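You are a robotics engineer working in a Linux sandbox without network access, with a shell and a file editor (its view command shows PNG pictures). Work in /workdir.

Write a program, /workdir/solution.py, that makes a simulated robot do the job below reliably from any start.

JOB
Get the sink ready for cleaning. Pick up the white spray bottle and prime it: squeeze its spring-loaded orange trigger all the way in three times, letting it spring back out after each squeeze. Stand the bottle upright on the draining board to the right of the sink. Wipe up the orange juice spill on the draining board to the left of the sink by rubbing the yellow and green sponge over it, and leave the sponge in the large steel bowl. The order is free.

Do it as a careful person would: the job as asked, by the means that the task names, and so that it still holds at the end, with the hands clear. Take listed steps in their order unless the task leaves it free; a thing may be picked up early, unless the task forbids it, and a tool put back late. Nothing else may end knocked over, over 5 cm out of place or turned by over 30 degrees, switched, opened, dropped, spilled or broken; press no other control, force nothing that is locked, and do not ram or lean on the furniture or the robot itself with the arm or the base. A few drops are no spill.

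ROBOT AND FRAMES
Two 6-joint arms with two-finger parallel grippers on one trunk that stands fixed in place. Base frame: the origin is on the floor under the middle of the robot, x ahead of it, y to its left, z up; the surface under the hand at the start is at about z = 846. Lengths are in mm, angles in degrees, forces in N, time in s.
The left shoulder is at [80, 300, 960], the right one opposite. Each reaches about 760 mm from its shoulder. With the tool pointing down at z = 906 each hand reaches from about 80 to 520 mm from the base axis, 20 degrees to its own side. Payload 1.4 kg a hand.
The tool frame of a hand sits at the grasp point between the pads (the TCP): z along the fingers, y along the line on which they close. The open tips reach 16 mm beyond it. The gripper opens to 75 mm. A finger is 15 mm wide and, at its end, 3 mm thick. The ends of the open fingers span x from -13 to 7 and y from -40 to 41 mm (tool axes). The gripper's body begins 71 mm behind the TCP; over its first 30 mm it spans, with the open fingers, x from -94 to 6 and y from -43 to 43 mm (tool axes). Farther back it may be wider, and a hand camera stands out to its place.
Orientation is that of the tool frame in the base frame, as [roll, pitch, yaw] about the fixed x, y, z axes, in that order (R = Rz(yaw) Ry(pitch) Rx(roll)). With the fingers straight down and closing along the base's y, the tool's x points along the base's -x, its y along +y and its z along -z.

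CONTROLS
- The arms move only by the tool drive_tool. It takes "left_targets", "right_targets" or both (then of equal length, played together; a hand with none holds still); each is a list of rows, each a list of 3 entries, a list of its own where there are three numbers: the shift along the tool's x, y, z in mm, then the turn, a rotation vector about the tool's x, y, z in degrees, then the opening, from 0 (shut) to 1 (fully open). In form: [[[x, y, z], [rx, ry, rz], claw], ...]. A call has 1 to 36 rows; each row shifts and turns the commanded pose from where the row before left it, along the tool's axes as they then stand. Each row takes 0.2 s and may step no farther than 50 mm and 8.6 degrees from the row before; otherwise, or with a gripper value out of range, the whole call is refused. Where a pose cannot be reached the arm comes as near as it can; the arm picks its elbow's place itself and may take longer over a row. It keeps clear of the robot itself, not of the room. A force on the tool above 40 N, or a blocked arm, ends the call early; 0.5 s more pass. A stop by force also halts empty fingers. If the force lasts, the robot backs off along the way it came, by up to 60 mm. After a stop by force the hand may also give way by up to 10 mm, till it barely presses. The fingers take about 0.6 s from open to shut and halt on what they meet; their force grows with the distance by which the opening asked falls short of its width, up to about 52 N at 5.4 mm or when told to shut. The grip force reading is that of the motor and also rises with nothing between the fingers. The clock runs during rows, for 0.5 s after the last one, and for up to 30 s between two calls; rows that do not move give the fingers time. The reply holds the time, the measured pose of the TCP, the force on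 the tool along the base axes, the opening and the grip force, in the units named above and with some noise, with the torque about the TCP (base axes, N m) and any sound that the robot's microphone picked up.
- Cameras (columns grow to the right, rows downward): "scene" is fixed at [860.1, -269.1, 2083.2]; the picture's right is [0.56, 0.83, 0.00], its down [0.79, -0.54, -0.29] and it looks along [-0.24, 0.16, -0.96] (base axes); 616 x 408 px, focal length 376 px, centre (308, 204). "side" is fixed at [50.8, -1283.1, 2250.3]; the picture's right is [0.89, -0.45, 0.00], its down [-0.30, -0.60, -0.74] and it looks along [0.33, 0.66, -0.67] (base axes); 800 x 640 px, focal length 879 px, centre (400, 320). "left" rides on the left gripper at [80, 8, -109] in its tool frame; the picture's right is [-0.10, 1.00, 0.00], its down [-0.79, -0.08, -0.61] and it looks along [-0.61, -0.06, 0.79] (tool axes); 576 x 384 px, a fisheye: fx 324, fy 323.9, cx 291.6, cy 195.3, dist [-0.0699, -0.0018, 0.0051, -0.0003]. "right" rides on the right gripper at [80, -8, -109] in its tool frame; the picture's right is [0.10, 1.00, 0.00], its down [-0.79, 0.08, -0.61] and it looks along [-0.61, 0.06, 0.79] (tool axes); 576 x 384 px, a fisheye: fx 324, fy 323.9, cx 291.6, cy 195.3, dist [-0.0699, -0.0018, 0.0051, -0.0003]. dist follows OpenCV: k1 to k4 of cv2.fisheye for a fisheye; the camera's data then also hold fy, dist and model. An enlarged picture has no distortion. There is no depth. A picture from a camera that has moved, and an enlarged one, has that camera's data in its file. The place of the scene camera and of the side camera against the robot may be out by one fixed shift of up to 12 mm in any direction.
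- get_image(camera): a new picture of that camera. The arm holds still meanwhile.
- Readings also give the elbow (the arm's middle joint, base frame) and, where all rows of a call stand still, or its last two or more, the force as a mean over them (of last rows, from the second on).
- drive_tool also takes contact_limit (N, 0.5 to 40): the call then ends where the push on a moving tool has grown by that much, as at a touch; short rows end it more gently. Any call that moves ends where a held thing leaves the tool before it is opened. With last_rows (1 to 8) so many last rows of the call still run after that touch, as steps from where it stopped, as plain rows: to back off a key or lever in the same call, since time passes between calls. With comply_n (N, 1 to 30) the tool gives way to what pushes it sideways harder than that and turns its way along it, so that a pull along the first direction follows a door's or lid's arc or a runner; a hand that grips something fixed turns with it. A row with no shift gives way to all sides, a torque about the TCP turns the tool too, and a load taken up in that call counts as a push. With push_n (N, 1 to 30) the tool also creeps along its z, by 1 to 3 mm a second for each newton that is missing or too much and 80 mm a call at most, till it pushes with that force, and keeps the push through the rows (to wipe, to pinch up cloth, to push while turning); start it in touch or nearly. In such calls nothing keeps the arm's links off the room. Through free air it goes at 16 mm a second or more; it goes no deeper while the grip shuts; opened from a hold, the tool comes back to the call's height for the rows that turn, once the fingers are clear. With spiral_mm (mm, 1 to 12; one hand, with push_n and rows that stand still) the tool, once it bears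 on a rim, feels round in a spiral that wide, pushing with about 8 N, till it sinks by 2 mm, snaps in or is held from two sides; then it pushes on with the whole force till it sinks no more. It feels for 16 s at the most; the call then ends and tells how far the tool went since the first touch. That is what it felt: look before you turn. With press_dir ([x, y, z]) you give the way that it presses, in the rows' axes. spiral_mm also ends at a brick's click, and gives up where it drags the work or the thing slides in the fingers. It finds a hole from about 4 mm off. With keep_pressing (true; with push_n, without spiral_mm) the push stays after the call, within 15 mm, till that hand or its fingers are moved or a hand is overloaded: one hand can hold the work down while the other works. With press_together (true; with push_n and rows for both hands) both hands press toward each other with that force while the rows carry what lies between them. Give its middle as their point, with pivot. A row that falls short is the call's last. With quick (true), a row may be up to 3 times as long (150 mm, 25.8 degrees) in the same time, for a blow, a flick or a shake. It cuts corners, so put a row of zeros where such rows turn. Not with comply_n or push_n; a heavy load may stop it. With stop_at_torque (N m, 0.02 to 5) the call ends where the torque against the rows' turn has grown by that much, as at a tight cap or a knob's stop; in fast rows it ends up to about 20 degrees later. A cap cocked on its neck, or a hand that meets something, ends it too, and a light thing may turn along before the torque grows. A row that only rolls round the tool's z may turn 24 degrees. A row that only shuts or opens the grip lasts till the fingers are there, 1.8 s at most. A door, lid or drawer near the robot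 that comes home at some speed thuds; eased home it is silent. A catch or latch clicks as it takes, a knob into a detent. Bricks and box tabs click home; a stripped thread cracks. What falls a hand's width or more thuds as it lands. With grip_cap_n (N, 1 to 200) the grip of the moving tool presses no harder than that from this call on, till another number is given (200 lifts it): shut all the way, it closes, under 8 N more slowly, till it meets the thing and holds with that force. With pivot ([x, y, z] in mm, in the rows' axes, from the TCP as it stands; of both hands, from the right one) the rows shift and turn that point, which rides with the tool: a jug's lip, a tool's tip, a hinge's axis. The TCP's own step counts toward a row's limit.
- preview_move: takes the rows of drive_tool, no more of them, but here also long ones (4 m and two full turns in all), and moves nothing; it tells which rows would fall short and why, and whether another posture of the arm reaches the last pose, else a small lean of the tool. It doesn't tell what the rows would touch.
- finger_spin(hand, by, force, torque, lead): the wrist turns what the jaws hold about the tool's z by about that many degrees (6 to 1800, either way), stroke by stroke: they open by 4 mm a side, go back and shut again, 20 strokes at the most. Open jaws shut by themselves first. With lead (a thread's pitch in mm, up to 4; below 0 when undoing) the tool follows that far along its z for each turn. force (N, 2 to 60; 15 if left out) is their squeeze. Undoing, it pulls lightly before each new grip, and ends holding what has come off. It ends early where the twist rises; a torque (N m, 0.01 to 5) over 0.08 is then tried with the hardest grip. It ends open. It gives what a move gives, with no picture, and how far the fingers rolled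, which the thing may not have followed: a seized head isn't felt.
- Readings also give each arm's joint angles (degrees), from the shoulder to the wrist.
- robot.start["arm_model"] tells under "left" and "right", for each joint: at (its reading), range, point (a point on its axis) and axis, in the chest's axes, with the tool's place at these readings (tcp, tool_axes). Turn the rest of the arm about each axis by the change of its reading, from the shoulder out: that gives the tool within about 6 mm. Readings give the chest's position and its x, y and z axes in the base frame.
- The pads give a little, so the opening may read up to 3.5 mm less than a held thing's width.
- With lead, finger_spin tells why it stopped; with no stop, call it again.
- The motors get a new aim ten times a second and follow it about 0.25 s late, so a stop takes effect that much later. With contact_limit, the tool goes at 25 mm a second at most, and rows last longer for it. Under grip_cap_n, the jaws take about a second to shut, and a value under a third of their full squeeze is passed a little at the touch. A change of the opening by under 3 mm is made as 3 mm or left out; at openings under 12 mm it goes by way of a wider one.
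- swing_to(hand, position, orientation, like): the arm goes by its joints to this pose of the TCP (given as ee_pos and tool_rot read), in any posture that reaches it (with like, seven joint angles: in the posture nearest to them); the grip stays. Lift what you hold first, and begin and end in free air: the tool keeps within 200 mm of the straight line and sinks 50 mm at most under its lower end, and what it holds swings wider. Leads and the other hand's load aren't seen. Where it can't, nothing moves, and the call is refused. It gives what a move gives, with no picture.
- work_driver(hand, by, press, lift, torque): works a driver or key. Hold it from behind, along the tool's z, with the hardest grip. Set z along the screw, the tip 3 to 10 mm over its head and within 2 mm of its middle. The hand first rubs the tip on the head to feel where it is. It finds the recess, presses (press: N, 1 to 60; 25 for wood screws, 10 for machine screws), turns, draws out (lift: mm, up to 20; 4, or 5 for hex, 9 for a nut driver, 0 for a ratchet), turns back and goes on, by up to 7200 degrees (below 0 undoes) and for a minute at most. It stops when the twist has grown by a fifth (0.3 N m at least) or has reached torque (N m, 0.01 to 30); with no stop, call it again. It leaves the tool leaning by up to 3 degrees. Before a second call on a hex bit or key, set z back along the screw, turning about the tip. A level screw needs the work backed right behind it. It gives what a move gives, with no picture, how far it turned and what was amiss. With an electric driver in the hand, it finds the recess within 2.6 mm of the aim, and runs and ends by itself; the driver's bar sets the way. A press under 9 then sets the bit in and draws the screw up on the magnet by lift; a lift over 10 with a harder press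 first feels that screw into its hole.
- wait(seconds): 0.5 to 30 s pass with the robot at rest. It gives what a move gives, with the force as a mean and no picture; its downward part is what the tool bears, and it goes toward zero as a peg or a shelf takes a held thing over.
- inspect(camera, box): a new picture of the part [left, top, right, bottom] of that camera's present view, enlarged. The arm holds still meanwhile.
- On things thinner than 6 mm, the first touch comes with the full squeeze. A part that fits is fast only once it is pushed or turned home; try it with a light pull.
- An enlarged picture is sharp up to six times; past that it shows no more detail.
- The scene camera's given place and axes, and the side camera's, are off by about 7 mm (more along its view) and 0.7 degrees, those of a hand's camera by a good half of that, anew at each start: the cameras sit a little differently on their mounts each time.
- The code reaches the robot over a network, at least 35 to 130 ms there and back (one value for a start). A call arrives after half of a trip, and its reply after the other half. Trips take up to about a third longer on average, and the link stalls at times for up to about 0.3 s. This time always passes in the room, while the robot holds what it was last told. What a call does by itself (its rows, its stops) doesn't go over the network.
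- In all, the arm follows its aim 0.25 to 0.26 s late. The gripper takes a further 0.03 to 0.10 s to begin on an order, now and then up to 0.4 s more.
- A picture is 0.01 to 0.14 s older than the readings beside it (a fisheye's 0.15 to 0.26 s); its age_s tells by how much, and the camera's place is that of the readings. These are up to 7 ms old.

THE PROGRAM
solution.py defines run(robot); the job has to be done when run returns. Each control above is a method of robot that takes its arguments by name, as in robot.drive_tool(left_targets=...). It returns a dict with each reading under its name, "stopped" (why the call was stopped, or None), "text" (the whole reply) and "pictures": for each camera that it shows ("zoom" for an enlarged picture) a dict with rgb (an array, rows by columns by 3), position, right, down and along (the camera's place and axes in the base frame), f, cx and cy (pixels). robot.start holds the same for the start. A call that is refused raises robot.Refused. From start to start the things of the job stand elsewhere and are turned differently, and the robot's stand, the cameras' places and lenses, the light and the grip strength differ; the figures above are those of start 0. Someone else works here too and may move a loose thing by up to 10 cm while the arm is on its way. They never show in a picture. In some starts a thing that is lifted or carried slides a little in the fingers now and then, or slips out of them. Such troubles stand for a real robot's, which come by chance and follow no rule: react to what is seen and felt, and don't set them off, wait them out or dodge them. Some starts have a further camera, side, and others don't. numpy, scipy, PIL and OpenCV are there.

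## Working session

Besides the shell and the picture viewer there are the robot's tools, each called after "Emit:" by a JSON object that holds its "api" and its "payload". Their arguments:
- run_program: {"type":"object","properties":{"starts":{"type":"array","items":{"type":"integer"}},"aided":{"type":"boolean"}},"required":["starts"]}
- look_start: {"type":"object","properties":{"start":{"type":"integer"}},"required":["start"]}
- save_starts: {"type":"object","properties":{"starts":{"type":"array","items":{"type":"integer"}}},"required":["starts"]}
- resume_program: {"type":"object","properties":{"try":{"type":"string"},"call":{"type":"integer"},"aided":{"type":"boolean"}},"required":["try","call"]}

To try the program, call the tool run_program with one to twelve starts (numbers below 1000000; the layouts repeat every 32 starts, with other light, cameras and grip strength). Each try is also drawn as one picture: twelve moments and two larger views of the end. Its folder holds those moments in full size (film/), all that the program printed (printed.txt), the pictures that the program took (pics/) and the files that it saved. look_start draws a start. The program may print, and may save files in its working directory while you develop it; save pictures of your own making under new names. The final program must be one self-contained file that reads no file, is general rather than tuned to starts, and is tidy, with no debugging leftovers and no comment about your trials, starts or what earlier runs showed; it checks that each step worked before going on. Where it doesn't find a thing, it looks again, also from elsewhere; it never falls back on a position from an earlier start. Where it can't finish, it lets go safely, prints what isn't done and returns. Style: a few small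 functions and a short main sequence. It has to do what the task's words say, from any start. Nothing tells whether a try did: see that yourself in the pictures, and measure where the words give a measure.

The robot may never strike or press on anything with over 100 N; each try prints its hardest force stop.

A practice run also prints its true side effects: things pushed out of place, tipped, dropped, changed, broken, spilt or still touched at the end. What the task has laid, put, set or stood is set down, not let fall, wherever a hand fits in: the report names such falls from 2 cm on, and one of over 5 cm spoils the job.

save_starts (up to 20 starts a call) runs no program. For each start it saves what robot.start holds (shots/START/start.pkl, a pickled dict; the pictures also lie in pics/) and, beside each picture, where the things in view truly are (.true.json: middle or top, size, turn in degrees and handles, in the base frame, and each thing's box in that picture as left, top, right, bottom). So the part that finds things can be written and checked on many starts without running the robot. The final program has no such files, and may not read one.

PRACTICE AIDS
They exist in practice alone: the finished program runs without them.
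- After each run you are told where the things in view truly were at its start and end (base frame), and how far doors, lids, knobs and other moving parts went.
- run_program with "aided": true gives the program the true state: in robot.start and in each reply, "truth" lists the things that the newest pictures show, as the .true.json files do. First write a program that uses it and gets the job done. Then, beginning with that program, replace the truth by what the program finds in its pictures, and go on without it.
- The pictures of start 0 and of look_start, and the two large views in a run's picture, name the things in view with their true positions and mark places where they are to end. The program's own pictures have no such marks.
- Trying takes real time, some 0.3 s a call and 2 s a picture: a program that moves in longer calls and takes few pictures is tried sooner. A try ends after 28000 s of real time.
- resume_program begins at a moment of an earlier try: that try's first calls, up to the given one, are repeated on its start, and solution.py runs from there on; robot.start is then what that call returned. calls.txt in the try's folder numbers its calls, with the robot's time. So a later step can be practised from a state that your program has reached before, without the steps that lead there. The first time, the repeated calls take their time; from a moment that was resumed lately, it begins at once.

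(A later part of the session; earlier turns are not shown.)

```bash
cd /workdir && sed -n 1,560p solution.py
```

```text
"""Prime the spray bottle, stand it on the right draining board, wipe up the spill, sponge into the bowl.

Lengths are in mm and angles in degrees. The arms' readings are a few degrees off, so every
grasp is steered by what the hand's own camera sees of the thing.
"""
import itertools
from contextlib import suppress
from types import SimpleNamespace

import cv2
import numpy as np
from scipy import ndimage
from scipy.optimize import minimize
from scipy.spatial.transform import Rotation

UP = np.array([0.0, 0.0, 1.0])


class Trouble(Exception):
    """A step cannot be done."""


# ---------------------------------------------------------------- geometry

def turn(yaw, pitch=0.0, roll=0.0):
    return Rotation.from_euler("ZYX", [yaw, pitch, roll], degrees=True).as_matrix()


def aim(yaw, pitch, roll=0.0):
    """Tool axes with the fingers pointing toward yaw and down by pitch."""
    return turn(yaw, pitch, roll) @ turn(0, 90)


def toward(yaw):
    return turn(yaw)[:, 0]


def bearing(v):
    return np.degrees(np.arctan2(v[1], v[0]))


def yaw_of(pose):
    return bearing(pose[1][:, 0])


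def yaws_near(pose):
    return yaw_of(pose) + np.array([-12, 0, 12])


def wrap(angle):
    return (angle + 180) % 360 - 180


def unit(v):
    return v / np.linalg.norm(v, axis=-1, keepdims=True)


def prism(outline, half):
    return np.array([[x, side * half, z] for x, z in outline for side in (-1, 1)], float)


def drum(*rings, count=20):
    t = np.linspace(0, 2 * np.pi, count, endpoint=False)
    return np.vstack([np.c_[a * np.cos(t), b * np.sin(t), z + 0 * t] for z, a, b in rings])


# ---------------------------------------------------------------- shapes of the things

# The bottle as convex parts: origin in the collar, x toward the nozzle.
BOTTLE = [
    ("white", drum((-100, 48, 26), (-48.5, 18.5, 18.5))),
    ("white", drum((-48.5, 18.5, 18.5), (-36, 14, 14))),
    ("white", drum((-36, 14, 14), (-9.5, 14, 14))),
    ("orange", drum((-9.5, 16.4, 16.4), (9.5, 16.4, 16.4))),
    ("orange", drum((9.5, 11, 11), (21, 11, 11))),
    ("white", prism([(-38, 21), (-32.5, 42.5), (-25, 49.5), (40, 51.5), (43, 49), (43, 31), (9, 21)], 12.3)),
    ("white", prism([(-42, 11), (-34, 8.5), (-14.5, 21), (-38, 21)], 11.6)),
    ("orange", prism([(43, 35), (43, 49), (57.5, 49), (57.5, 35)], 7.6)),
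    ("orange", prism([(31.5, 28), (39, 30), (46, 4.5), (39.5, 3.5)], 6.6)),
    ("orange", prism([(39.5, 3.5), (46, 4.5), (44, -17.5), (38.5, -17.5)], 6.6)),
]
COLLAR = 220.0  # the collar's height over the bottle's foot
BOTTLE_WEIGHT = 7.5  # N

# The sponge on each of its four long sides: origin in its middle, x along its length.
SPONGES = [[(colour, prism([(-45, low), (45, low), (45, high), (-45, high)], 30) @ turn(0, 0, roll))
            for colour, low, high in (("yellow", -15, 7), ("green", 7, 15))] for roll in (0, 90, 180, 270)]

# The bowl's wall as radius and height under its rim.
BOWL = np.array([(0, -141), (83, -141), (122, -116), (146, -86), (161, -52), (172, -10), (203, 0)], float)
BOWL_WALL = np.linspace(BOWL[:-1], BOWL[1:], 8).reshape(-1, 2)

# The face of a finger that grips, as x and z of the tool.
FINGER = np.array([(7, 12), (2, 16), (-5, 15), (-37, -28), (-94, -60), (7, -60)], float)

# Balls that cover the hand: x, y, z of the tool and radius.
HAND = np.array([(87, 0, -120, 24), (50, 0, -122, 10), (15, 0, -122, 10), (-44, 0, -120, 32), (-44, 0, -170, 36),
                 (-85, 0, -170, 34), (-44, 0, -235, 36)]
                + [(x, y, -72, 23) for x in (-14, -45, -76) for y in (-44, 44)]
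                + [(-25, y, -38, 14) for y in (-46, 46)], float)

# The sink, from the middle of its basin at the height of the draining boards.
BASIN_DEPTH = 151.0
LEFT_WALL = 605.0
BOWL_RIM = 145.0


# ---------------------------------------------------------------- pictures

def balanced(rgb):
    """The picture without its colour cast; most of what the cameras see is grey."""
    pixels = cv2.blur(rgb, (5, 5))[::4, ::4].reshape(-1, 3) + 1.0
    pixels = np.vstack([pixels[(pixels.min(1) > 30) & (pixels.max(1) < 240)], np.ones(3)])
    return np.uint8(np.clip(rgb / np.median(pixels / pixels.mean(1, keepdims=True), 0), 0, 255))


def picture(robot, camera):
    pic = dict(robot.get_image(camera=camera)["pictures"][camera])
    pic["rgb"] = balanced(pic["rgb"])
    pic["seen"] = np.pad(np.ones(np.subtract(pic["rgb"].shape[:2], 2), np.float32), 1)
    return pic


def project(pic, points):
    d = points - pic["position"]
    x, y, z = d @ pic["right"], d @ pic["down"], d @ pic["along"]
    if pic.get("model") == "fisheye":
        r = np.hypot(x, y) + 1e-9
        t = np.arctan2(r, z)
        scale = t * np.polyval([*pic["dist"][::-1], 1], t * t) / r
    else:
        scale = 1 / np.maximum(z, 1.0)
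    return np.stack([pic["cx"] + pic["f"] * x * scale, pic["cy"] + pic.get("fy", pic["f"]) * y * scale], -1)


def sample(pic, points, image=None):
    """What the picture shows at a grid of points in the room."""
    uv = project(pic, points).astype(np.float32)
    return cv2.remap(pic["rgb"] if image is None else image, uv[..., 0], uv[..., 1], cv2.INTER_LINEAR,
                     borderMode=cv2.BORDER_REPLICATE)


def close_up(pic, point, half=100, scale=1.5):
    """An upright, undistorted cut-out round a point, with scale pixels to the mm there."""
    along = unit(point - pic["position"])
    right = unit(np.cross(along, UP))
    down = np.cross(along, right)
    steps = np.arange(-half * scale, half * scale + 1) / scale
    grid = point + steps[None, :, None] * right + steps[:, None, None] * down
    return dict(rgb=sample(pic, grid), seen=sample(pic, grid, pic["seen"]), position=pic["position"],
                right=right, down=down, along=along, cx=half * scale, cy=half * scale,
                f=scale * np.linalg.norm(point - pic["position"]), scale=scale)


def top_view(pic, middle, half, step):
    """The picture laid on the level plane through a point; its grid holds each pixel's place."""
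    grid = middle + lattice((*half, 0), step).reshape(2 * half[0] // step + 1, -1, 3)
    return dict(rgb=sample(pic, grid), seen=sample(pic, grid, pic["seen"]), grid=grid)


def ramp(value, low, high):
    return np.clip((value - low) / (high - low), 0, 1)


def hsv(rgb):
    smooth = cv2.GaussianBlur(rgb.astype(np.float32), (0, 0), 0.7) + 2
    hue, sat, val = cv2.split(cv2.cvtColor(smooth / 257, cv2.COLOR_RGB2HSV))
    return wrap(hue), sat, val


def bottle_colours(view):
    """For each telling colour of a thing, how much a pixel speaks for it (+) or against it (-).

    The bottle's orange pales in glare, so it is judged against what the view holds of it; juice is paler still.
    """
    hue, sat, val = hsv(view["rgb"])
    tint = ramp(abs(hue - 18), 21, 15) * ramp(val, 0.05, 0.09)
    vivid = np.median(np.r_[sat[(tint > 0.9) & (sat > 0.56)], np.full(sat.size // 200, 0.83)])
    return {"orange": (2 * tint * ramp(sat / vivid, 0.45, 0.8) - 1) * view["seen"]}


def sponge_colours(view):
    hue, sat, val = hsv(view["rgb"])
    green = ramp(sat, 0.07, 0.15) * ramp(abs(hue - 125), 45, 30) * ramp(val, 0.06, 0.11)
    yellow = ramp(sat, 0.28, 0.42) * ramp(abs(hue - 54), 18, 12) * ramp(val, 0.2, 0.35)
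    return {"green": (2 * green - 1) * view["seen"], "yellow": 0.6 * (2 * yellow - 1) * view["seen"]}


def draw(view, parts, position, axes):
    """A picture of a shape: each pixel holds 1 + the number of the part that it shows."""
    eye = (view["position"] - position) @ axes
    canvas = np.zeros(view["rgb"].shape[:2], np.uint8)
    gaps = [np.linalg.norm(np.clip(eye, corners.min(0), corners.max(0)) - eye) for _, corners in parts]
    for k in np.argsort(gaps)[::-1]:
        outline = project(view, position + parts[k][1] @ axes.T)
        cv2.fillConvexPoly(canvas, cv2.convexHull(np.int32(outline * 16)), int(k) + 1, shift=4)
    return canvas


def numbers(parts, name):
    return [k + 1 for k, (colour, _) in enumerate(parts) if colour == name]


def contours(view):
    """How much each pixel speaks for an outline running through it."""
    light = np.log(cv2.GaussianBlur(view["rgb"].astype(np.float32), (0, 0), 0.5 * view["scale"] + 0.3) + 10)
    slope = np.sqrt((np.square(np.gradient(light, axis=(0, 1))).sum(0)).max(2)) * view["scale"]
    strength = slope / (slope + 0.08)
    return (strength - cv2.GaussianBlur(strength, (0, 0), 3 * view["scale"])) * cv2.erode(view["seen"], np.ones((5, 5)))


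def agreement(view, parts, colours, outlines, position, axes):
    """The area (mm2) on which a shape and the picture agree, less that on which they differ."""
    canvas = draw(view, parts, position, axes)
    cross = cv2.getStructuringElement(cv2.MORPH_CROSS, (3, 3))
    rim = cv2.morphologyEx(np.minimum(canvas, 1), cv2.MORPH_GRADIENT, cross)
    total = 2.0 * view["scale"] * cv2.sumElems(cv2.copyTo(outlines, rim))[0]
    for name, votes in colours.items():
        table = np.zeros(256, np.uint8)
        table[numbers(parts, name)] = 1
        total += cv2.sumElems(cv2.copyTo(votes, cv2.LUT(canvas, table)))[0]
    return total / view["scale"] ** 2


def descend(cost, size, steps, tries):
    best = np.zeros(size)
    for step in steps:
        simplex = np.vstack([best, best + step * np.eye(size)])
        found = minimize(cost, best, method="Nelder-Mead",
                         options=dict(initial_simplex=simplex, maxfev=tries, xatol=0.1, fatol=1e9))
        best = found.x
    return best


def fit_shape(view, parts, colours, position, axes, steps, tries):
    """Shift, turn and lean a shape till it matches the picture."""
    shifts = np.array([view["right"], view["down"], 3 * view["along"]])
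    level, outlines = np.cross(UP, view["right"]), contours(view)

    def pose(v):
        lean = Rotation.from_rotvec(v[4] * level, degrees=True).as_matrix()
        return position + v[:3] @ shifts, lean @ axes @ turn(2 * v[3])

    def cost(v):
        return 0.3 * v[4] ** 2 - agreement(view, parts, colours, outlines, *pose(v))

    best = descend(cost, 5, steps, tries)
    return -cost(best), *pose(best)


def slide(view, parts, colours, position, axes):
    """The shape shifted across the picture to where it matches best, with that match."""
    canvas = draw(view, parts, position, axes)
    votes = sum(cv2.filter2D(np.maximum(colours[name], -0.3), -1, np.float32(np.isin(canvas, numbers(parts, name))),
                             borderType=cv2.BORDER_CONSTANT) for name in colours)
    _, best, _, (column, row) = cv2.minMaxLoc(votes)
    shift = (column - view["cx"]) * view["right"] + (row - view["cy"]) * view["down"]
    return best / view["scale"] ** 2, position + shift * np.linalg.norm(position - view["position"]) / view["f"]


def search_shape(pic, shapes, colours_of, near, yaws):
    """The best pose near a point for any of the shapes and yaws: (match, position, axes, shape)."""
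    view = close_up(pic, near, 120, 0.8)
    colours = colours_of(view)
    rough = [(*slide(view, parts, colours, near + share * (near - pic["position"]), turn(yaw)), turn(yaw), parts)
             for parts in shapes for yaw in yaws for share in (-0.24, -0.12, 0, 0.12)]
    rough.sort(key=lambda found: -found[0])
    fine = [(*fit_shape(view, parts, colours, *pose, (6,), 150), parts) for _, *pose, parts in rough[:6]]
    _, position, axes, parts = max(fine, key=lambda found: found[0])
    view = close_up(pic, position, 80, 2.5)
    return *fit_shape(view, parts, colours_of(view), position, axes, (3, 1.5), 250), parts


def edge(start, end, across, count):
    """Pairs of points along a line, one on its brighter side and one on its darker side."""
    line = np.linspace(start, end, count)
    return np.stack([line + across, line - across], 1)


def lattice(half, step):
    return np.array(list(itertools.product(*[np.arange(-h, h + s / 2, s) for h, s in np.broadcast(half, step)])))


def brightness(pic):
    light = np.log(cv2.GaussianBlur(pic["rgb"].mean(2).astype(np.float32), (0, 0), 0.7) + 10)
    return np.where(pic["seen"] < 0.5, np.float32("nan"), light)


def straddle(pic, light, pairs, shifts, flipped=-1):
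    """For each shift, how well those pairs of points that are in sight straddle edges in the picture (0 to 1).

    A shift is x, y, z and, if there are five numbers, a slope along x and along y.
    flipped is what an edge counts that has its bright and its dark side the other way round.
    """
    scores = []
    for some in np.array_split(shifts, len(shifts) // 2000 + 1):
        moved = pairs + some[:, None, None, :3]
        if some.shape[1] == 5:
            moved[..., 2] += (some[:, 3:] @ pairs[:, 0, :2].T)[..., None]
        step = np.tanh(3 * (sample(pic, moved[:, :, 0], light) - sample(pic, moved[:, :, 1], light)))
        total = np.nansum(np.maximum(step, -flipped * step), 1)
        scores.extend(total / (np.isfinite(step).sum(1) + 0.1 * len(pairs)))
    return np.array(scores)


def match_edges(pic, pairs, shifts, flipped=-1):
    scores = straddle(pic, brightness(pic), pairs, shifts, flipped)
    return shifts[np.argmax(scores)], scores.max()


# ---------------------------------------------------------------- the arms

def shoulder_base(side):
    return np.array([60, 300 if side == "left" else -300, 960])


def posture(side, pose):
    """The arm at a pose: how far it is from its limits (mm of reach or degrees), and its soft joints.

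    The joints are listed from the hand inward, each as a point, an axis and a stiffness (N m / rad).
    """
    position, axes = pose
    base, wrist = shoulder_base(side), position - axes @ [43.6, 0, 166.5]
    plane = turn(bearing(wrist - base))
    x, y, z = (plane.T @ axes).T
    link = np.arctan2(-z[2], z[0])
    across = -np.array([np.sin(link), 0, np.cos(link)])
    shoulder, carpus = base + 20 * plane[:, 0], wrist - 74 * plane @ [np.cos(link), 0, -np.sin(link)]
    out, _, up = (carpus - shoulder) @ plane
    upper, fore, span = 264.0, 252.3, np.hypot(out, up)
    rise = np.arctan2(up, out) + np.arccos(np.clip((upper**2 + span**2 - fore**2) / (2 * upper * span), -1, 1))
    bend = np.pi - np.arccos(np.clip((upper**2 + fore**2 - span**2) / (2 * upper * fore), -1, 1))
    elbow = shoulder + upper * plane @ [np.cos(rise), 0, np.sin(rise)]
    pitch, yaw, roll, bend = np.degrees([link + rise - bend, np.arcsin(z[1]), np.arctan2(across @ y, across @ x), bend])
    slack = min(upper + fore - span, 88 - abs(pitch - 13.8), 75 - abs(yaw), 118 - abs(roll), 150 - bend)
    return slack, [(wrist, axes[:, 2], 10), (wrist, plane @ across, 10), (carpus, plane[:, 1], 10),
                   (elbow, plane[:, 1], 80), (shoulder, plane[:, 1], 80)]


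def braced(side, pose, force):
    """The pose to command for the hand to stay at a pose while it exerts a force."""
    position, axes = pose
    for point, axis, stiffness in posture(side, pose)[1]:
        bend = Rotation.from_rotvec(axis * (axis @ np.cross(pose[0] - point, force)) / (1000 * stiffness)).as_matrix()
        position, axes = point + bend @ (position - point), bend @ axes
    return position, axes


def between(start, end, share):
    swing = Rotation.from_matrix(start[1].T @ end[1]).as_rotvec()
    return start[0] + share * (end[0] - start[0]), start[1] @ Rotation.from_rotvec(share * swing).as_matrix()


def legs(start, end, length, angle):
    """Poses along the straight way to a pose, no farther apart than a length and an angle."""
    swing = np.degrees(Rotation.from_matrix(start[1].T @ end[1]).magnitude())
    count = int(max(np.linalg.norm(end[0] - start[0]) / length, swing / angle)) + 1
    return [between(start, end, (k + 1) / count) for k in range(count)]


def backed(pose, back=0.0, up=0.0):
    return pose[0] - back * pose[1][:, 2] + up * UP, pose[1]


class Hand:
    """An arm with its gripper. A pose is a position and the tool's axes.

    The joints are soft: the command is braced for the force that the hand is to exert,
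    and trimmed by what the hand was last seen to fall short.
    """

    def __init__(self, robot, side):
        self.robot, self.side, self.claw = robot, side, 1.0
        self.lens_error, self.held, self.rest = np.zeros(3), [], None
        self.read(robot.start)
        self.command = self.goal = self.pose
        self.relax()

    def relax(self):
        self.force, self.trim = np.zeros(3), (np.zeros(3), np.eye(3))

    def read(self, reply):
        self.position = np.array(reply[self.side + "_ee_pos"], float)
        self.axes = turn(*reply[self.side + "_tool_rot"][::-1])
        self.pose = self.position, self.axes
        self.width, self.squeeze = reply[self.side + "_gripper_width"], reply[self.side + "_gripper_force"]
        self.reply = reply

    def drive(self, rows, **options):
        """Play rows. False if they were cut short for the loss of a thing that the fingers still hold."""
        for first in range(0, len(rows), 36):
            try:
                self.read(self.robot.drive_tool(**{self.side + "_targets": rows[first:first + 36]}, **options))
                stopped = self.reply["stopped"]
            except self.robot.Refused as refusal:
                stopped = f"refused: {refusal}"
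            if stopped:
                self.command = self.goal = self.pose
                if "left the tool" in stopped and self.holds():
                    return False
                raise Trouble(stopped.split(";")[0])
            if "out of reach" in self.reply["text"]:
                self.command, self.goal = braced(self.side, self.pose, self.force), self.pose
                if self.force.any():
                    raise Trouble(f"the {self.side} hand does not reach far enough")
                break
        return True

    def pause(self, rows=1, **options):
        with suppress(Trouble):
            self.drive([[[0, 0, 0], [0, 0, 0], self.claw]] * rows, **options)

    def rows_to(self, pose, step):
        """The rows for a straight line to a pose, with step mm to a row."""
        rows = []
        for self.goal in legs(self.goal, pose, step, step / 5):
            position, axes = braced(self.side, self.goal, self.force)
            for ahead in legs(self.command, (position + self.trim[0], self.trim[1] @ axes), min(2 * step, 48), 8):
                shift = (ahead[0] - self.command[0]) @ self.command[1]
                swing = Rotation.from_matrix(self.command[1].T @ ahead[1]).as_rotvec(degrees=True)
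                rows.append([shift.tolist(), swing.tolist(), self.claw])
                self.command = ahead
        return rows

    def go(self, *poses, step=35.0):
        for _ in range(6):
            if self.drive([row for pose in poses for row in self.rows_to(pose, step)]):
                return
        raise Trouble(f"the {self.side} hand has no firm hold")

    def steer(self, pose, within=2.0, tries=3, step=20.0):
        """Go to a pose and work off what the joints' friction leaves."""
        for _ in range(tries):
            self.go(pose, step=step)
            miss = pose[0] - self.position
            if np.linalg.norm(miss) < within:
                break
            swing = between(self.pose, pose, 0.8)[1] @ self.axes.T
            self.trim = np.clip(self.trim[0] + 0.8 * miss, -20, 20), swing @ self.trim[1]

    def grip(self, claw, force=200):
        self.claw = claw
        self.pause(2, grip_cap_n=force)
        return self.width

    def holds(self):
        return self.claw < 1 and self.width > 12 and self.squeeze > 2

    def look(self):
        """A picture from the hand's camera, with the hand itself marked as hiding the view."""
        self.pause()
        pic = picture(self.robot, self.side)
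        pic["position"] = pic["position"] + self.axes @ self.lens_error
        hull = [prism([(7, -68), (7, -90), (-94, -90), (-94, -68)], 60), *self.held]
        for side in (-1, 1):
            inner = np.insert(FINGER, 1, side * (self.width / 2 - 1), axis=1)
            hull.append(np.vstack([inner, inner + np.outer(10 - 0.33 * FINGER[:, 1], [0, side, 0])]))
        for part in hull:
            dense = self.position + np.linspace(part[:, None], part[None], 6).reshape(-1, 3) @ self.axes.T
            cv2.fillConvexPoly(pic["seen"], cv2.convexHull(np.int32(project(pic, dense))), 0)
        return pic

    def calibrate(self):
        """Find from the outline of the open fingers how the camera sits on its mount."""
        self.pause()
        pic = picture(self.robot, self.side)
        finger = np.vstack([edge([-8.8, 37.5, 12], [-41.8, 37.5, -38], [0, -0.9, 0], 16),
                            edge([3, 37.5, 14], [-0.5, 37.5, 15], [0, -0.9, 0], 5),
                            edge([7, 39.7, 10], [7, 42.7, -6], [0, 1.1, 0], 8),
                            edge([7, 43.5, -12], [7, 58.5, -50], [0, 1.1, 0], 16)])
        pairs = self.position + np.vstack([finger, finger * [1, -1, 1]]) @ self.axes.T
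        axes = np.array([pic["right"], pic["down"], pic["along"]])
        shift, _ = match_edges(pic, pairs, lattice((9, 9, 18), (0.6, 0.9, 1.5)) @ axes, flipped=0)
        shift, score = match_edges(pic, pairs, shift + lattice((1.2, 1.2, 3), (0.3, 0.3, 0.5)) @ axes, flipped=0)
        if score > 0.45:
            self.lens_error = -shift @ self.axes


def clearance(site, pose):
    """The least gap between the hand and the bowl, the wall or the top of the sink."""
    balls = pose[0] + HAND[:, :3] @ pose[1].T
    off = balls - site.bowl
    to_bowl = np.hypot(np.hypot(off[:, :1], off[:, 1:2]) - BOWL_WALL[:, 0], off[:, 2:] - BOWL_WALL[:, 1]).min(1)
    return min(np.min([to_bowl, site.sink[1] + LEFT_WALL - balls[:, 1], balls[:, 2] - site.sink[2]], 0) - HAND[:, 3])


def leeway(site, hand, *poses):
    return min(min(posture(hand.side, pose)[0], clearance(site, pose)) for pose in poses)


def travel(site, hand, pose):
    """Go to a pose, bending the way up and back as far as it takes to keep the hand clear."""
    if np.linalg.norm(hand.command[0] - hand.position) > 15 + np.linalg.norm(hand.trim[0]):
        hand.command = hand.pose
    middle = between(hand.goal, pose, 0.5)
    enough = min(20, leeway(site, hand, hand.goal, pose) - 3)

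    def merit(via):
        room = leeway(site, hand, *legs(hand.goal, via, 30, 10), *legs(via, pose, 30, 10))
        return min(room, enough) - 0.01 * np.linalg.norm(via[0] - middle[0])

    hand.go(max(((middle[0] + [x, 0, z], middle[1]) for x in (0, -50, 50) for z in (0, 50, 100)), key=merit), pose)


def park_pose(hand):
    return np.array([280, 300 if hand.side == "left" else -300, 1040]), aim(0, 60)


def park(site, hand):
    if np.linalg.norm(hand.position - park_pose(hand)[0]) > 20:
        travel(site, hand, park_pose(hand))


def set_down(hand, pose):
    """Bring what the hand holds over a pose, lower it, ease its weight onto what lies below, and open."""
    hand.rest = pose
    hand.go(backed(pose, 0, max(30, hand.goal[0][2] - pose[0][2])), step=20)
    rows = hand.rows_to(backed(pose, 0, 30), 15) + hand.rows_to(pose, 6)
    hand.relax()
    hand.drive(rows + hand.rows_to(pose, 6))
    hand.go((hand.position - 2 * UP, pose[1]), step=8)
    hand.grip(1)


def withdraw(site, hand):
    """Draw the open hand back from a thing, more steeply where something is in the way, and park it."""
    hand.relax()
    hand.held, hand.rest = [], None
    poses = [backed(hand.goal, 80, up) for up in (0, 50, 100)]
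    hand.go(max(poses, key=lambda pose: min(clearance(site, pose), 5)), step=25)
    hand.go(backed(hand.goal, 0, 35))
    park(site, hand)


def let_go(site, hand):
    """Put back whatever a hand still holds and take the hand away."""
    hand.pause()
    if hand.holds() and hand.rest:
        with suppress(Trouble):
            set_down(hand, hand.rest)
    hand.command = hand.goal = hand.pose
    hand.grip(1)
    if np.linalg.norm(hand.position - park_pose(hand)[0]) > 20:
        with suppress(Trouble):
            withdraw(site, hand)


# ---------------------------------------------------------------- finding things

def sink_edges(width):
    """Edges of the sink's bright frame: origin on the top, over the middle of the basin."""
    return np.vstack([edge([-261, -520, 8], [-261, 540, 8], [-width, 0, 0], 40),
                      edge([-309, -520, 8], [-309, 580, 8], [width, 0, 0], 40),
                      edge([-250, 560, 8], [-80, 560, 8], [0, width, 0], 15),
                      edge([-290, 605, 8], [-80, 605, 8], [0, -width, 0], 15),
                      edge([-250, -525, 12], [290, -525, 12], [0, -width, 0], 30),
                      edge([-280, -566, 12], [290, -566, 12], [0, width, 0], 30),
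                      edge([299, -520, 20], [299, 200, 20], [width, 0, 0], 30)])
```

```bash
cd /workdir && sed -n 560,1100p solution.py
```

```text
def find_sink(pics, top):
    """How well the sink's frame matches the pictures, and the middle of its basin at the height of the top."""
    shifts = [630, 20, top] + lattice((120, 180, 12), 12)
    rough = shifts[np.argmax(sum(straddle(pic, brightness(pic), sink_edges(12), shifts) for pic in pics))]
    places, scores = zip(*(match_edges(pic, sink_edges(6), rough + lattice((20, 20, 20), 4)) for pic in pics))
    return max(scores), np.r_[np.mean(places, 0)[:2], top]


def peaks(top, votes, blur, count):
    """The places where the votes in a top view lie thickest."""
    heap = ndimage.gaussian_filter(np.maximum(votes, 0), blur, mode="constant")
    summit = (heap == ndimage.maximum_filter(heap, 4 * blur)) & (heap > 0.005)
    return top["grid"][summit][np.argsort(-heap[summit])[:count]]


def levelled(pic, point, height):
    """A point swung about the camera to the height at which it is known to lie."""
    ray, drop = point - pic["position"], height - pic["position"][2]
    return pic["position"] + np.r_[unit(ray[:2]) * np.sqrt(max(ray @ ray - drop**2, 0)), drop]


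def find_bottle(pic, middle, half=(250, 220)):
    """The upright bottle in a level patch at the height of its collar: its match and its pose."""
    top, found = top_view(pic, middle, half, 2), []
    for near in peaks(top, bottle_colours(top)["orange"] * top["seen"], 8, 3):
        score, position, axes, _ = search_shape(pic, [BOTTLE], bottle_colours, near, range(0, 360, 15))
        if np.all(abs(position - middle) < [*half, 60]):
            found.append((score, (levelled(pic, position, middle[2]), axes)))
    return max(found, key=lambda one: one[0], default=(0, None))


def find_sponge(pic, middle, half=(150, 220)):
    """The sponge lying in a level patch: its match, its pose and its parts."""
    top, found = top_view(pic, middle, half, 2), []
    for near in peaks(top, np.maximum(*sponge_colours(top).values()), 12, 2):
        score, position, axes, parts = search_shape(pic, SPONGES, sponge_colours, near - 15 * UP, range(0, 180, 15))
        if abs(position[2] - middle[2]) < 55:
            found.append((score, (position, axes), parts))
    return max(found, key=lambda one: one[0], default=(0, None, None))


def find_juice(pic, sink, bowl):
    """The points of the left draining board that show orange juice; the bowl's flank only mirrors it."""
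    top = top_view(pic, sink + [-130, 390, 0], (124, 160), 2)
    seen = (top["seen"] > 0.99) & (np.linalg.norm(top["grid"][..., :2] - bowl[:2], axis=2) > 165)
    hue, sat, val = hsv(top["rgb"])
    juice = ndimage.binary_opening(seen & (abs(hue - 25) < 13) & (sat > 0.2) & (val > 0.12), np.ones((2, 2)))
    return top["grid"][juice]


def rim_edges(pic, near, width, count):
    """Pairs of points across the two edges of the bowl's flange, from the middle of its rim."""
    rings = np.vstack([drum((height, radius, radius), count=count) for radius, height in BOWL[-2:]])
    across = unit(np.cross(np.cross(UP, rings), near + rings - pic["position"]))
    return np.stack([rings + width * across, rings - width * across], 1)


def find_bowl(pic, near):
    """How well the bowl's rim matches the picture, and the rim: its middle and its slope along x and y."""
    def match(pairs, rim):
        return straddle(pic, light, pairs, rim[None], flipped=1)[0]

    def refine(rim):
        steps = np.array([1, 1, 0.5, 0.003, 0.003])
        for width in (3.5, 2):
            pairs = rim_edges(pic, near, width, 80)
            rim = rim + steps * descend(lambda v: -match(pairs, rim + steps * v), 5, (2 * width,), 150)
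        return match(pairs, rim), rim

    light = brightness(pic)
    rims = np.r_[near, 0, 0] + lattice((108, 108, 40, 0.06, 0.06), (12, 12, 8, 0.06, 0.06))
    best = np.argsort(-straddle(pic, light, rim_edges(pic, near, 6, 36), rims, flipped=1))
    return max(map(refine, rims[best[:40]]), key=lambda one: one[0])


# ---------------------------------------------------------------- the bottle

HEAD = np.array([0.0, 0.0, 36.0])  # where the holding hand grips, in the bottle's axes
PINCH = np.array([15.5, 3.0, -25.0])  # where the other hand closes on trigger and neck
SPRAY_YAW = 36.0  # where the nozzle points while priming: across the basin, away from both arms
SPRAY_LIFT = 76.0  # how high over the basin's floor the bottle is primed
SQUEEZES = 3


def head_pose(bottle, grip):
    """The hand's pose on the bottle's head; a grip is a hand, its yaw against the nozzle and its pitch."""
    return bottle[0] + HEAD, aim(yaw_of(bottle) + grip[1], grip[2])


def viewing(pose, back):
    """A pose short of a grip on the head, and low enough for the camera to see the collar under it."""
    return backed(pose, back, 0.5 * back * pose[1][2, 2])


def pinch_pose(bottle):
    """The left hand's pose: from the side and a little from the front, so that the trigger lies deep in the jaws."""
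    yaw = yaw_of(bottle) - 10
    return bottle[0] + turn(yaw) @ PINCH, aim(yaw - 90, 3)


def survey_bottle(site):
    """Look from one place after another till the bottle is found, in the basin or on the right draining board."""
    basin, board = (0, 0, COLLAR - BASIN_DEPTH), (0, -370, COLLAR)
    views = [(site.right, (-200, -130, 200), aim(32, 56), basin), (site.left, (-200, 110, 220), aim(-28, 56), basin)]
    if site.left_looks_first:
        views.reverse()
    site.left_looks_first = not site.left_looks_first
    views.insert(0 if site.squeezes == SQUEEZES else 2, (site.right, (-290, -260, 280), aim(-25, 48), board))
    for hand, place, axes, middle in views:
        travel(site, hand, (site.sink + place, axes))
        score, bottle = find_bottle(hand.look(), site.sink + middle)
        if score > 300:
            return bottle
        park(site, hand)
    raise Trouble("no upright bottle is seen")


def sight_bottle(hand, bottle, within):
    """The bottle's pose as this hand sees it now."""
    score, position, axes, _ = search_shape(hand.look(), [BOTTLE], bottle_colours, bottle[0], yaws_near(bottle))
    if score < 150 or np.linalg.norm(position - bottle[0]) > within:
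        raise Trouble("the bottle is not where it was")
    return position, axes


def stage_pose(site, grip, yaw):
    """The hand's pose with the bottle standing in the near part of the basin, its nozzle toward yaw."""
    bottle = site.sink + [-95, -60, COLLAR - BASIN_DEPTH], turn(yaw)
    return head_pose(bottle, (grip[0], 180 * round(grip[1] / 180), grip[2]))


def way_out(site, pitch):
    """The right hand's poses with the bottle: priming, over the basin's edge, over the draining board and on it."""
    stations = ((-115, -105, SPRAY_LIFT - BASIN_DEPTH, SPRAY_YAW),
                (-120, -110, 40, 28), (-80, -380, 40, 0), (-80, -380, 0, 0))
    return [head_pose((site.sink + [x, y, COLLAR + z], turn(yaw)), (site.right, 0, pitch)) for x, y, z, yaw in stations]


def can_prime(site, grip):
    """Whether the right hand holds the head from behind, leaving the trigger free, and gets to the board that way."""
    hand, yaw, pitch = grip
    return hand is site.right and abs(yaw) < 90 and pitch > 20 and leeway(site, hand, *way_out(site, pitch)) > 12


def grip_room(site, hand, pose):
    return leeway(site, hand, pose, viewing(pose, 45), viewing(pose, 90), backed(pose, 0, 40))


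def best_turn(site, grip):
    """How far from the priming direction the nozzle stays if the bottle is turned with this grip."""
    def cost(off):
        return abs(off) + 50 * max(0, 12 - grip_room(site, grip[0], stage_pose(site, grip, SPRAY_YAW + off)))

    return min(range(-180, 180, 6), key=cost)


def plan_grip(site, bottle):
    """The grip that brings the nozzle closest to the priming direction, the yaw it gets to and the room to spare."""
    plans = []
    for hand, end, pitch in itertools.product((site.right, site.left), (0, 180), (45, 40, 35, 30, 22, 15, 8)):
        off = best_turn(site, (hand, end, pitch))
        handicap = abs(off) + 100 * (not can_prime(site, (hand, end, pitch))) - 0.4 * min(pitch, 80 - pitch)
        handicap += 3 * site.tried.count((hand, pitch))
        for skew in (0, -12, 12, -22, 22, -30, 30):
            grip = hand, end + skew, pitch
            spare = grip_room(site, hand, head_pose(bottle, grip))
            cost = handicap + 0.02 * skew**2 - 0.3 * min(spare, 25) + 30 * max(0, 8 - spare)
            plans.append((cost, grip, SPRAY_YAW + off, spare))
    return min(plans, key=lambda plan: plan[0])[1:]


def approach_bottle(site, bottle):
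    """Bring a hand before the head, planning anew from what it sees there."""
    grip, yaw, spare = plan_grip(site, bottle)
    for _ in range(3):
        hand, end, pose = grip[0], grip[1], head_pose(bottle, grip)
        park(site, site.left if hand is site.right else site.right)
        hover = max((viewing(pose, back) for back in range(130, 89, -10)), key=lambda p: min(25, clearance(site, p)))
        travel(site, hand, backed(hover, 0, 45))
        hand.go(hover)
        bottle = sight_bottle(hand, bottle, 140)
        grip, yaw, spare = plan_grip(site, bottle)
        if grip[0] is hand and abs(grip[1] - end) < 90:
            break
        hand.go(backed(hover, 0, 45))
    site.tried.append((grip[0], grip[2]))
    if spare < -10 or grip[0] is not hand:
        raise Trouble("the bottle is out of reach")
    return bottle, grip, yaw


def take_bottle(bottle, grip):
    """Close a hand on the flat sides of the head."""
    hand = grip[0]
    for back in (85, 40):
        hand.steer(viewing(head_pose(bottle, grip), back), within=5, tries=2)
        bottle = sight_bottle(hand, bottle, 30)
    hand.steer(head_pose(bottle, grip), within=4, tries=2)
    hand.steer(head_pose(sight_bottle(hand, bottle, 20), grip), tries=2)
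    hand.grip(0, 12)
    if not 18 < hand.grip(0) < 29:
        raise Trouble("the fingers did not close on the bottle's head")
    hand.rest = hand.goal


def carry_bottle(hand, stand):
    """Take up the bottle's weight and carry it low over the basin's floor to above a pose in which it would stand."""
    hand.force = BOTTLE_WEIGHT * UP
    hand.go(hand.goal, backed(hand.goal, 0, 35), backed(stand, 0, 35), step=20)
    if not hand.holds():
        raise Trouble("the bottle slipped out of the fingers")
    hand.rest = stand


def prime(site):
    """Squeeze the trigger toward the neck with the left hand, and let it spring back each time."""
    hand, bottle = site.left, (site.right.position - HEAD, turn(SPRAY_YAW))
    travel(site, hand, backed(pinch_pose(bottle), 110, 60))
    hand.go(backed(pinch_pose(bottle), 110, 15))
    yaws = []
    for back, within in ((65, 70), (35, 25), (0, 20)):
        bottle = sight_bottle(hand, bottle, within)
        yaws.append(yaw_of(bottle))
        bottle = bottle[0], turn(np.median(yaws))
        hand.steer(backed(pinch_pose(bottle), back), within=3)
    while site.squeezes < SQUEEZES:
        width = hand.grip(0, 50)
        full = 40 < width < (56 if "click" in hand.reply["text"] else 53)  # it clicks well before its stop
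        hand.grip(1)
        hand.pause(2)
        if not full:
            raise Trouble("the trigger did not go all the way in")
        site.squeezes += 1
    withdraw(site, hand)


def bottle_move(site):
    """One move with the bottle: turn it in the basin, or prime it and stand it on the board. True if it is there."""
    bottle = survey_bottle(site)
    off = bottle[0] - site.sink - [0, -385, COLLAR]
    if site.squeezes == SQUEEZES and np.all(abs(off) < [160, 110, 50]):
        return True
    bottle, grip, yaw = approach_bottle(site, bottle)
    hand = grip[0]
    take_bottle(bottle, grip)
    if can_prime(site, grip):
        spraying, *way, stand = way_out(site, grip[2])
        carry_bottle(hand, backed(spraying, 0, -SPRAY_LIFT))
        hand.go(spraying, step=20)
        if site.squeezes < SQUEEZES:
            prime(site)
        hand.go(*way, step=20)
    else:
        stand = stage_pose(site, grip, yaw)
        carry_bottle(hand, stand)
    set_down(hand, stand)
    site.tried = []
    withdraw(site, hand)
    return False


# ---------------------------------------------------------------- the sponge

SPONGE_FORCE = 6.0  # N, of the fingers
RUB_FORCE = 5.0  # N, on the board
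DROP = 4  # fewer points of juice than this are grain


def board_views(site, *places):
    """Pictures of the left draining board from places along its front."""
    for y in places:
        travel(site, site.left, (site.sink + [-245, y, 140], aim(5, 73)))
        yield site.left.look()


def bowl_views(site):
    for place, yaw in (((-260, 400, 310), 3), ((-240, 330, 300), 14)):
        travel(site, site.left, (site.sink + place, aim(yaw, 47)))
        yield site.left.look()


def survey_bowl(site):
    """Place the bowl; its rim is level, so any lean that it shows is the hand's. Gives the hand's pose and the rim."""
    for pic in bowl_views(site):
        score, rim = find_bowl(pic, site.bowl)
        if score > 0.33:
            lean = Rotation.from_rotvec([-rim[4], rim[3], 0])
            site.bowl[:2] = (site.left.position + lean.apply(rim[:3] - site.left.position))[:2]
            return site.left.goal, rim
    raise Trouble("the bowl is not seen")


def check_bowl(site, pose, rim):
    """Look past the sponge, from the same pose as before, whether the bowl still stands where it did."""
    travel(site, site.left, pose)
    pic, shifts = site.left.look(), lattice((120, 120, 0, 0, 0), 3)
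    scores = straddle(pic, brightness(pic), rim_edges(pic, rim[:3], 3, 80), rim + shifts, flipped=1)
    still = np.linalg.norm(shifts, axis=1) < 15
    if scores[~still].max() > 1.05 * scores[still].max():
        raise Trouble("the bowl has been moved")


def survey_sponge(site):
    for pic in board_views(site, 430, 310, 490):
        score, sponge, parts = find_sponge(pic, site.sink + [-150, 400, 30])
        if score > 1500:
            return sponge, parts
    raise Trouble("the sponge is not seen on the draining board")


def survey_juice(site):
    """What is left of the spill, as seen past either side of the sponge."""
    for places in ((220, 460), (160, 290, 400, 500)):
        juice = np.vstack([find_juice(pic, site.sink, site.bowl) for pic in board_views(site, *places)])
        if site.spill is None and len(juice) > 20 * DROP:
            site.spill = np.median(juice, 0)
        if site.spill is not None:
            return juice[np.linalg.norm(juice - site.spill, axis=1) < 75]
    raise Trouble("no spill is seen")


def sponge_pose(middle, yaw, pitch, slide, lean=0):
    """The hand's pose across the sponge: slid along it from its middle, and leaning to one side."""
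    return middle + turn(yaw) @ [slide, 0, 9], turn(yaw, 0, lean) @ aim(0, pitch)


def handy(pitch, slide):
    """Whether the sponge stands out far enough from the hand to get under the bowl's rim."""
    return 2 * pitch + slide < 100


def plan_sponge(site, sponge):
    """The yaw, pitch, slide and lean of a grip that has room between bowl and wall."""
    def merit(grip):
        _, pitch, slide, lean = grip
        pose = sponge_pose(sponge[0], *grip)
        way = pose, backed(pose, 35), backed(pose, 60, 15)
        room = min(14, *(min(2 * posture("left", one)[0], clearance(site, one)) for one in way))
        return room + 7 * handy(pitch, slide) - 0.1 * abs(pitch - 54) - 0.1 * abs(slide + 14) - 0.4 * abs(lean)

    yaws, pitches = (yaw_of(sponge), yaw_of(sponge) + 180), (48, 54, 60, 70, 80, 90, 100)
    return max(itertools.product(yaws, pitches, (-26, -14, 0, 14), (0, -6, 6, -12, 12)), key=merit)


def take_sponge(site, sponge, parts):
    """Take the sponge by its long sides and raise it; gives the height at which it lay, the pitch and the slide."""
    hand = site.left
    yaw, pitch, slide, lean = plan_sponge(site, sponge)
    travel(site, hand, backed(sponge_pose(sponge[0], yaw, pitch, slide, lean), 60, 15))
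    for back in (35, 0):
        score, position, axes, _ = search_shape(hand.look(), [parts], sponge_colours, sponge[0], yaws_near(sponge))
        if score < 1000 or np.linalg.norm(position - sponge[0]) > 45:
            raise Trouble("the sponge is not where it was")
        sponge, yaw = (position, axes), yaw + wrap(bearing(axes[:, 0]) - yaw_of(sponge))
        hand.steer(backed(sponge_pose(position, yaw, pitch, slide, lean), back), within=2.5, step=12)
    hand.grip(0, SPONGE_FORCE)
    hand.rest = hand.goal
    hand.held = [(1.08 * np.vstack([corners for _, corners in parts]) - [slide, 0, 9]) @ aim(0, pitch)]
    hand.go(backed(hand.goal, 15, 10), backed(hand.goal, 50, 25), step=20)
    if not hand.holds():
        raise Trouble("the sponge did not come with the fingers")
    return position[2], pitch, slide


def shift_sponge(site, height, pitch, slide):
    """Lay the sponge where the next grip has room."""
    poses = [sponge_pose(np.r_[site.sink[:2] + [-220, 425], height], yaw, pitch, slide) for yaw in range(-10, 41, 10)]
    pose = max(poses, key=lambda pose: leeway(site, site.left, pose, backed(pose, 0, 30)))
    travel(site, site.left, backed(pose, 0, 30))
    set_down(site.left, pose)
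    withdraw(site, site.left)


def rub(site, juice, height, pitch, slide):
    """Press the sponge on the board and rub it to and fro over the juice, held back as far as the bowl demands."""
    hand = site.left
    (near, right), (far, left) = juice[:, :2].min(0), juice[:, :2].max(0)
    sides = (left + right) / 2 + np.array([-1, 1]) * max((left - right) / 2 - 5, 22)

    def strokes(yaw, back):
        lines = np.linspace(min(near + 20, far - back - 10), far - back, 3)
        return [sponge_pose(np.array([x, y, height]), yaw, pitch, slide) for x in lines[[0, 1, 2, 1, 0]] for y in sides]

    way = max(itertools.product(range(-60, 61, 10), range(20, 101, 5)),
              key=lambda way: 3 * min(leeway(site, hand, *strokes(*way)), 15) - 0.5 * way[1] - 0.02 * abs(way[0]))
    poses = strokes(*way)
    if leeway(site, hand, *poses) < 5:
        raise Trouble("there is no room to rub over the juice")
    travel(site, hand, backed(poses[0], 20, 25))
    hand.go(poses[0], step=8)
    hand.force = -RUB_FORCE * UP
    hand.go(*poses, step=15)
    hand.relax()
    hand.go(poses[-1], backed(poses[-1], 20, 20), backed(poses[-1], 40, 40), step=20)


def wipe(site, grip):
    """Rub with the sponge till no juice is seen any more. True if it is gone."""
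    for _ in range(5):
        juice = survey_juice(site)
        if len(juice) < DROP:
            return True
        rub(site, juice, *grip)
    return False


def resting_height(points, radii):
    """The height over the rim at which balls, lowered together into the bowl, first touch it."""
    gap = radii[:, None] ** 2 - (np.hypot(points[:, :1], points[:, 1:2]) - BOWL_WALL[:, 0]) ** 2
    return np.max(np.where(gap > 0, BOWL_WALL[:, 1] + np.sqrt(abs(gap)), -1000) - points[:, 2:])


def drop_poses(site):
    """Poses of the hand with the sponge as low in the bowl as the hand's room allows, the better ones first."""
    held, radial, plans = site.left.held[0], bearing(site.bowl - shoulder_base("left")), []
    touching = np.vstack([held, prism([(7, 12), (-5, 15)], 40)])
    spots = (lattice((45, 40, 0), (10, 40, 1)) + [15, 0, 0]) @ turn(radial).T
    for yaw, pitch, roll, spot in itertools.product(range(-30, 21, 10), range(30, 51, 5), range(-100, 101, 20), spots):
        axes = aim(radial + yaw, pitch, roll)
        points = spot + touching @ axes.T
        touch = np.max(np.interp(np.hypot(points[:, 0], points[:, 1]), *BOWL.T) - points[:, 2])
        for margin in (8, 16, 26):
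            height = max(touch, resting_height(spot + HAND[:, :3] @ axes.T, HAND[:, 3] + margin))
            plans.append((height + axes[2] @ held.mean(0) - 1.2 * margin, (site.bowl + spot + height * UP, axes)))
    return [pose for _, pose in sorted(plans, key=lambda plan: plan[0])]


def plan_drop(site):
    """The poses on the way over the rim, and the pose at which the sponge is let go."""
    down = next((pose for pose in drop_poses(site) if posture("left", pose)[0] > 3), None)
    if down is None or down[0][2] > site.bowl[2] - 30:
        raise Trouble("the hand does not reach into the bowl")

    def merit(pose):
        astray = np.linalg.norm((pose[0] - down[0])[:2])
        return 5 * min(posture("left", pose)[0], 5) + min(clearance(site, pose), 30) - 0.15 * astray

    home = -toward(bearing(site.bowl - shoulder_base("left")))
    way = [max(((down[0] + up * UP + back * home, down[1]) for back in range(0, 170, 5)), key=merit)
           for up in (175, 125, 80, 40)]
    return way, down


def lay_sponge(site):
    """Carry the sponge over the rim, lower it till it rests in the bowl, and open."""
    hand = site.left
    way, down = plan_drop(site)
    hand.go((site.sink + [-260, 400, 230], aim(5, 50)), *way[:2])
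    hand.rest = down
    for pose in (*way[2:], down, backed(down, 0, -12)):
        hand.go(pose, step=10)
    hand.grip(1)
    hand.held, hand.rest = [], None
    hand.go(*way[::-1], step=18)
    hand.relax()


def shows_sponge(site, pic):
    top = top_view(pic, site.bowl + (BOWL[0][1] + 30) * UP, (130, 130), 2)
    return np.sum(np.maximum(*sponge_colours(top).values()) > 0.3) > 150


def sponge_move(site):
    """One move with the sponge: shift it for a better grip, or wipe and lay it in the bowl. True if it is there."""
    if site.wiped is not None and any(shows_sponge(site, pic) for pic in bowl_views(site)):
        return True
    sighting = survey_bowl(site)
    grip = take_sponge(site, *survey_sponge(site))
    if handy(*grip[1:]):
        site.wiped = site.wiped or wipe(site, grip)
        check_bowl(site, *sighting)
        lay_sponge(site)
    else:
        shift_sponge(site, *grip)
    return False


# ---------------------------------------------------------------- the job

def survey_sink(robot, top):
    """Place the sink with the fixed cameras; if they do not show it well, look again with the hands' cameras too."""
    fixed = [camera for camera in ("scene", "side") if camera in robot.start["pictures"]]
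    for cameras in (fixed, fixed + ["left", "right"]):
        score, sink = find_sink([picture(robot, camera) for camera in cameras], top)
        if score > 0.33:
            return sink
    raise Trouble("the sink is not seen")


def set_up(robot):
    """Take the hands out of the cameras' way and place the sink; the bowl is first looked for on its left board."""
    site = SimpleNamespace(robot=robot, left=Hand(robot, "left"), right=Hand(robot, "right"),
                           left_looks_first=False, tried=[], squeezes=0, spill=None, wiped=None)
    top = (site.left.position[2] + site.right.position[2]) / 2 - 38
    for hand in (site.left, site.right):
        with suppress(Trouble):
            hand.go((hand.position + [-60, 0, 25], hand.axes), park_pose(hand))
        hand.calibrate()
    site.sink = survey_sink(robot, top)
    site.bowl = site.sink + [50, 400, BOWL_RIM]
    return site


def bowl_move(site):
    survey_bowl(site)
    return True


def keep_at(site, move, tries):
    """Repeat a move till it finds its work done; after any trouble, let go and look afresh."""
    for _ in range(tries):
        try:
            if move(site):
                for hand in (site.left, site.right):
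                    park(site, hand)
                return True
        except Trouble as trouble:
            print(f"Trying again: {trouble}.")
            for hand in (site.left, site.right):
                let_go(site, hand)
    return False


def run(robot):
    try:
        site = set_up(robot)
    except Trouble as trouble:
        print(f"Nothing is done: {trouble}.")
        return
    keep_at(site, bowl_move, 2)
    stood = keep_at(site, bottle_move, 10)
    laid = keep_at(site, sponge_move, 8)
    for done, step in ((site.squeezes == SQUEEZES, "priming the bottle"),
                       (stood, "standing the bottle on the right draining board"),
                       (site.wiped, "wiping up the spill"),
                       (laid, "leaving the sponge in the bowl")):
        if not done:
            print(f"Not done: {step}.")
```

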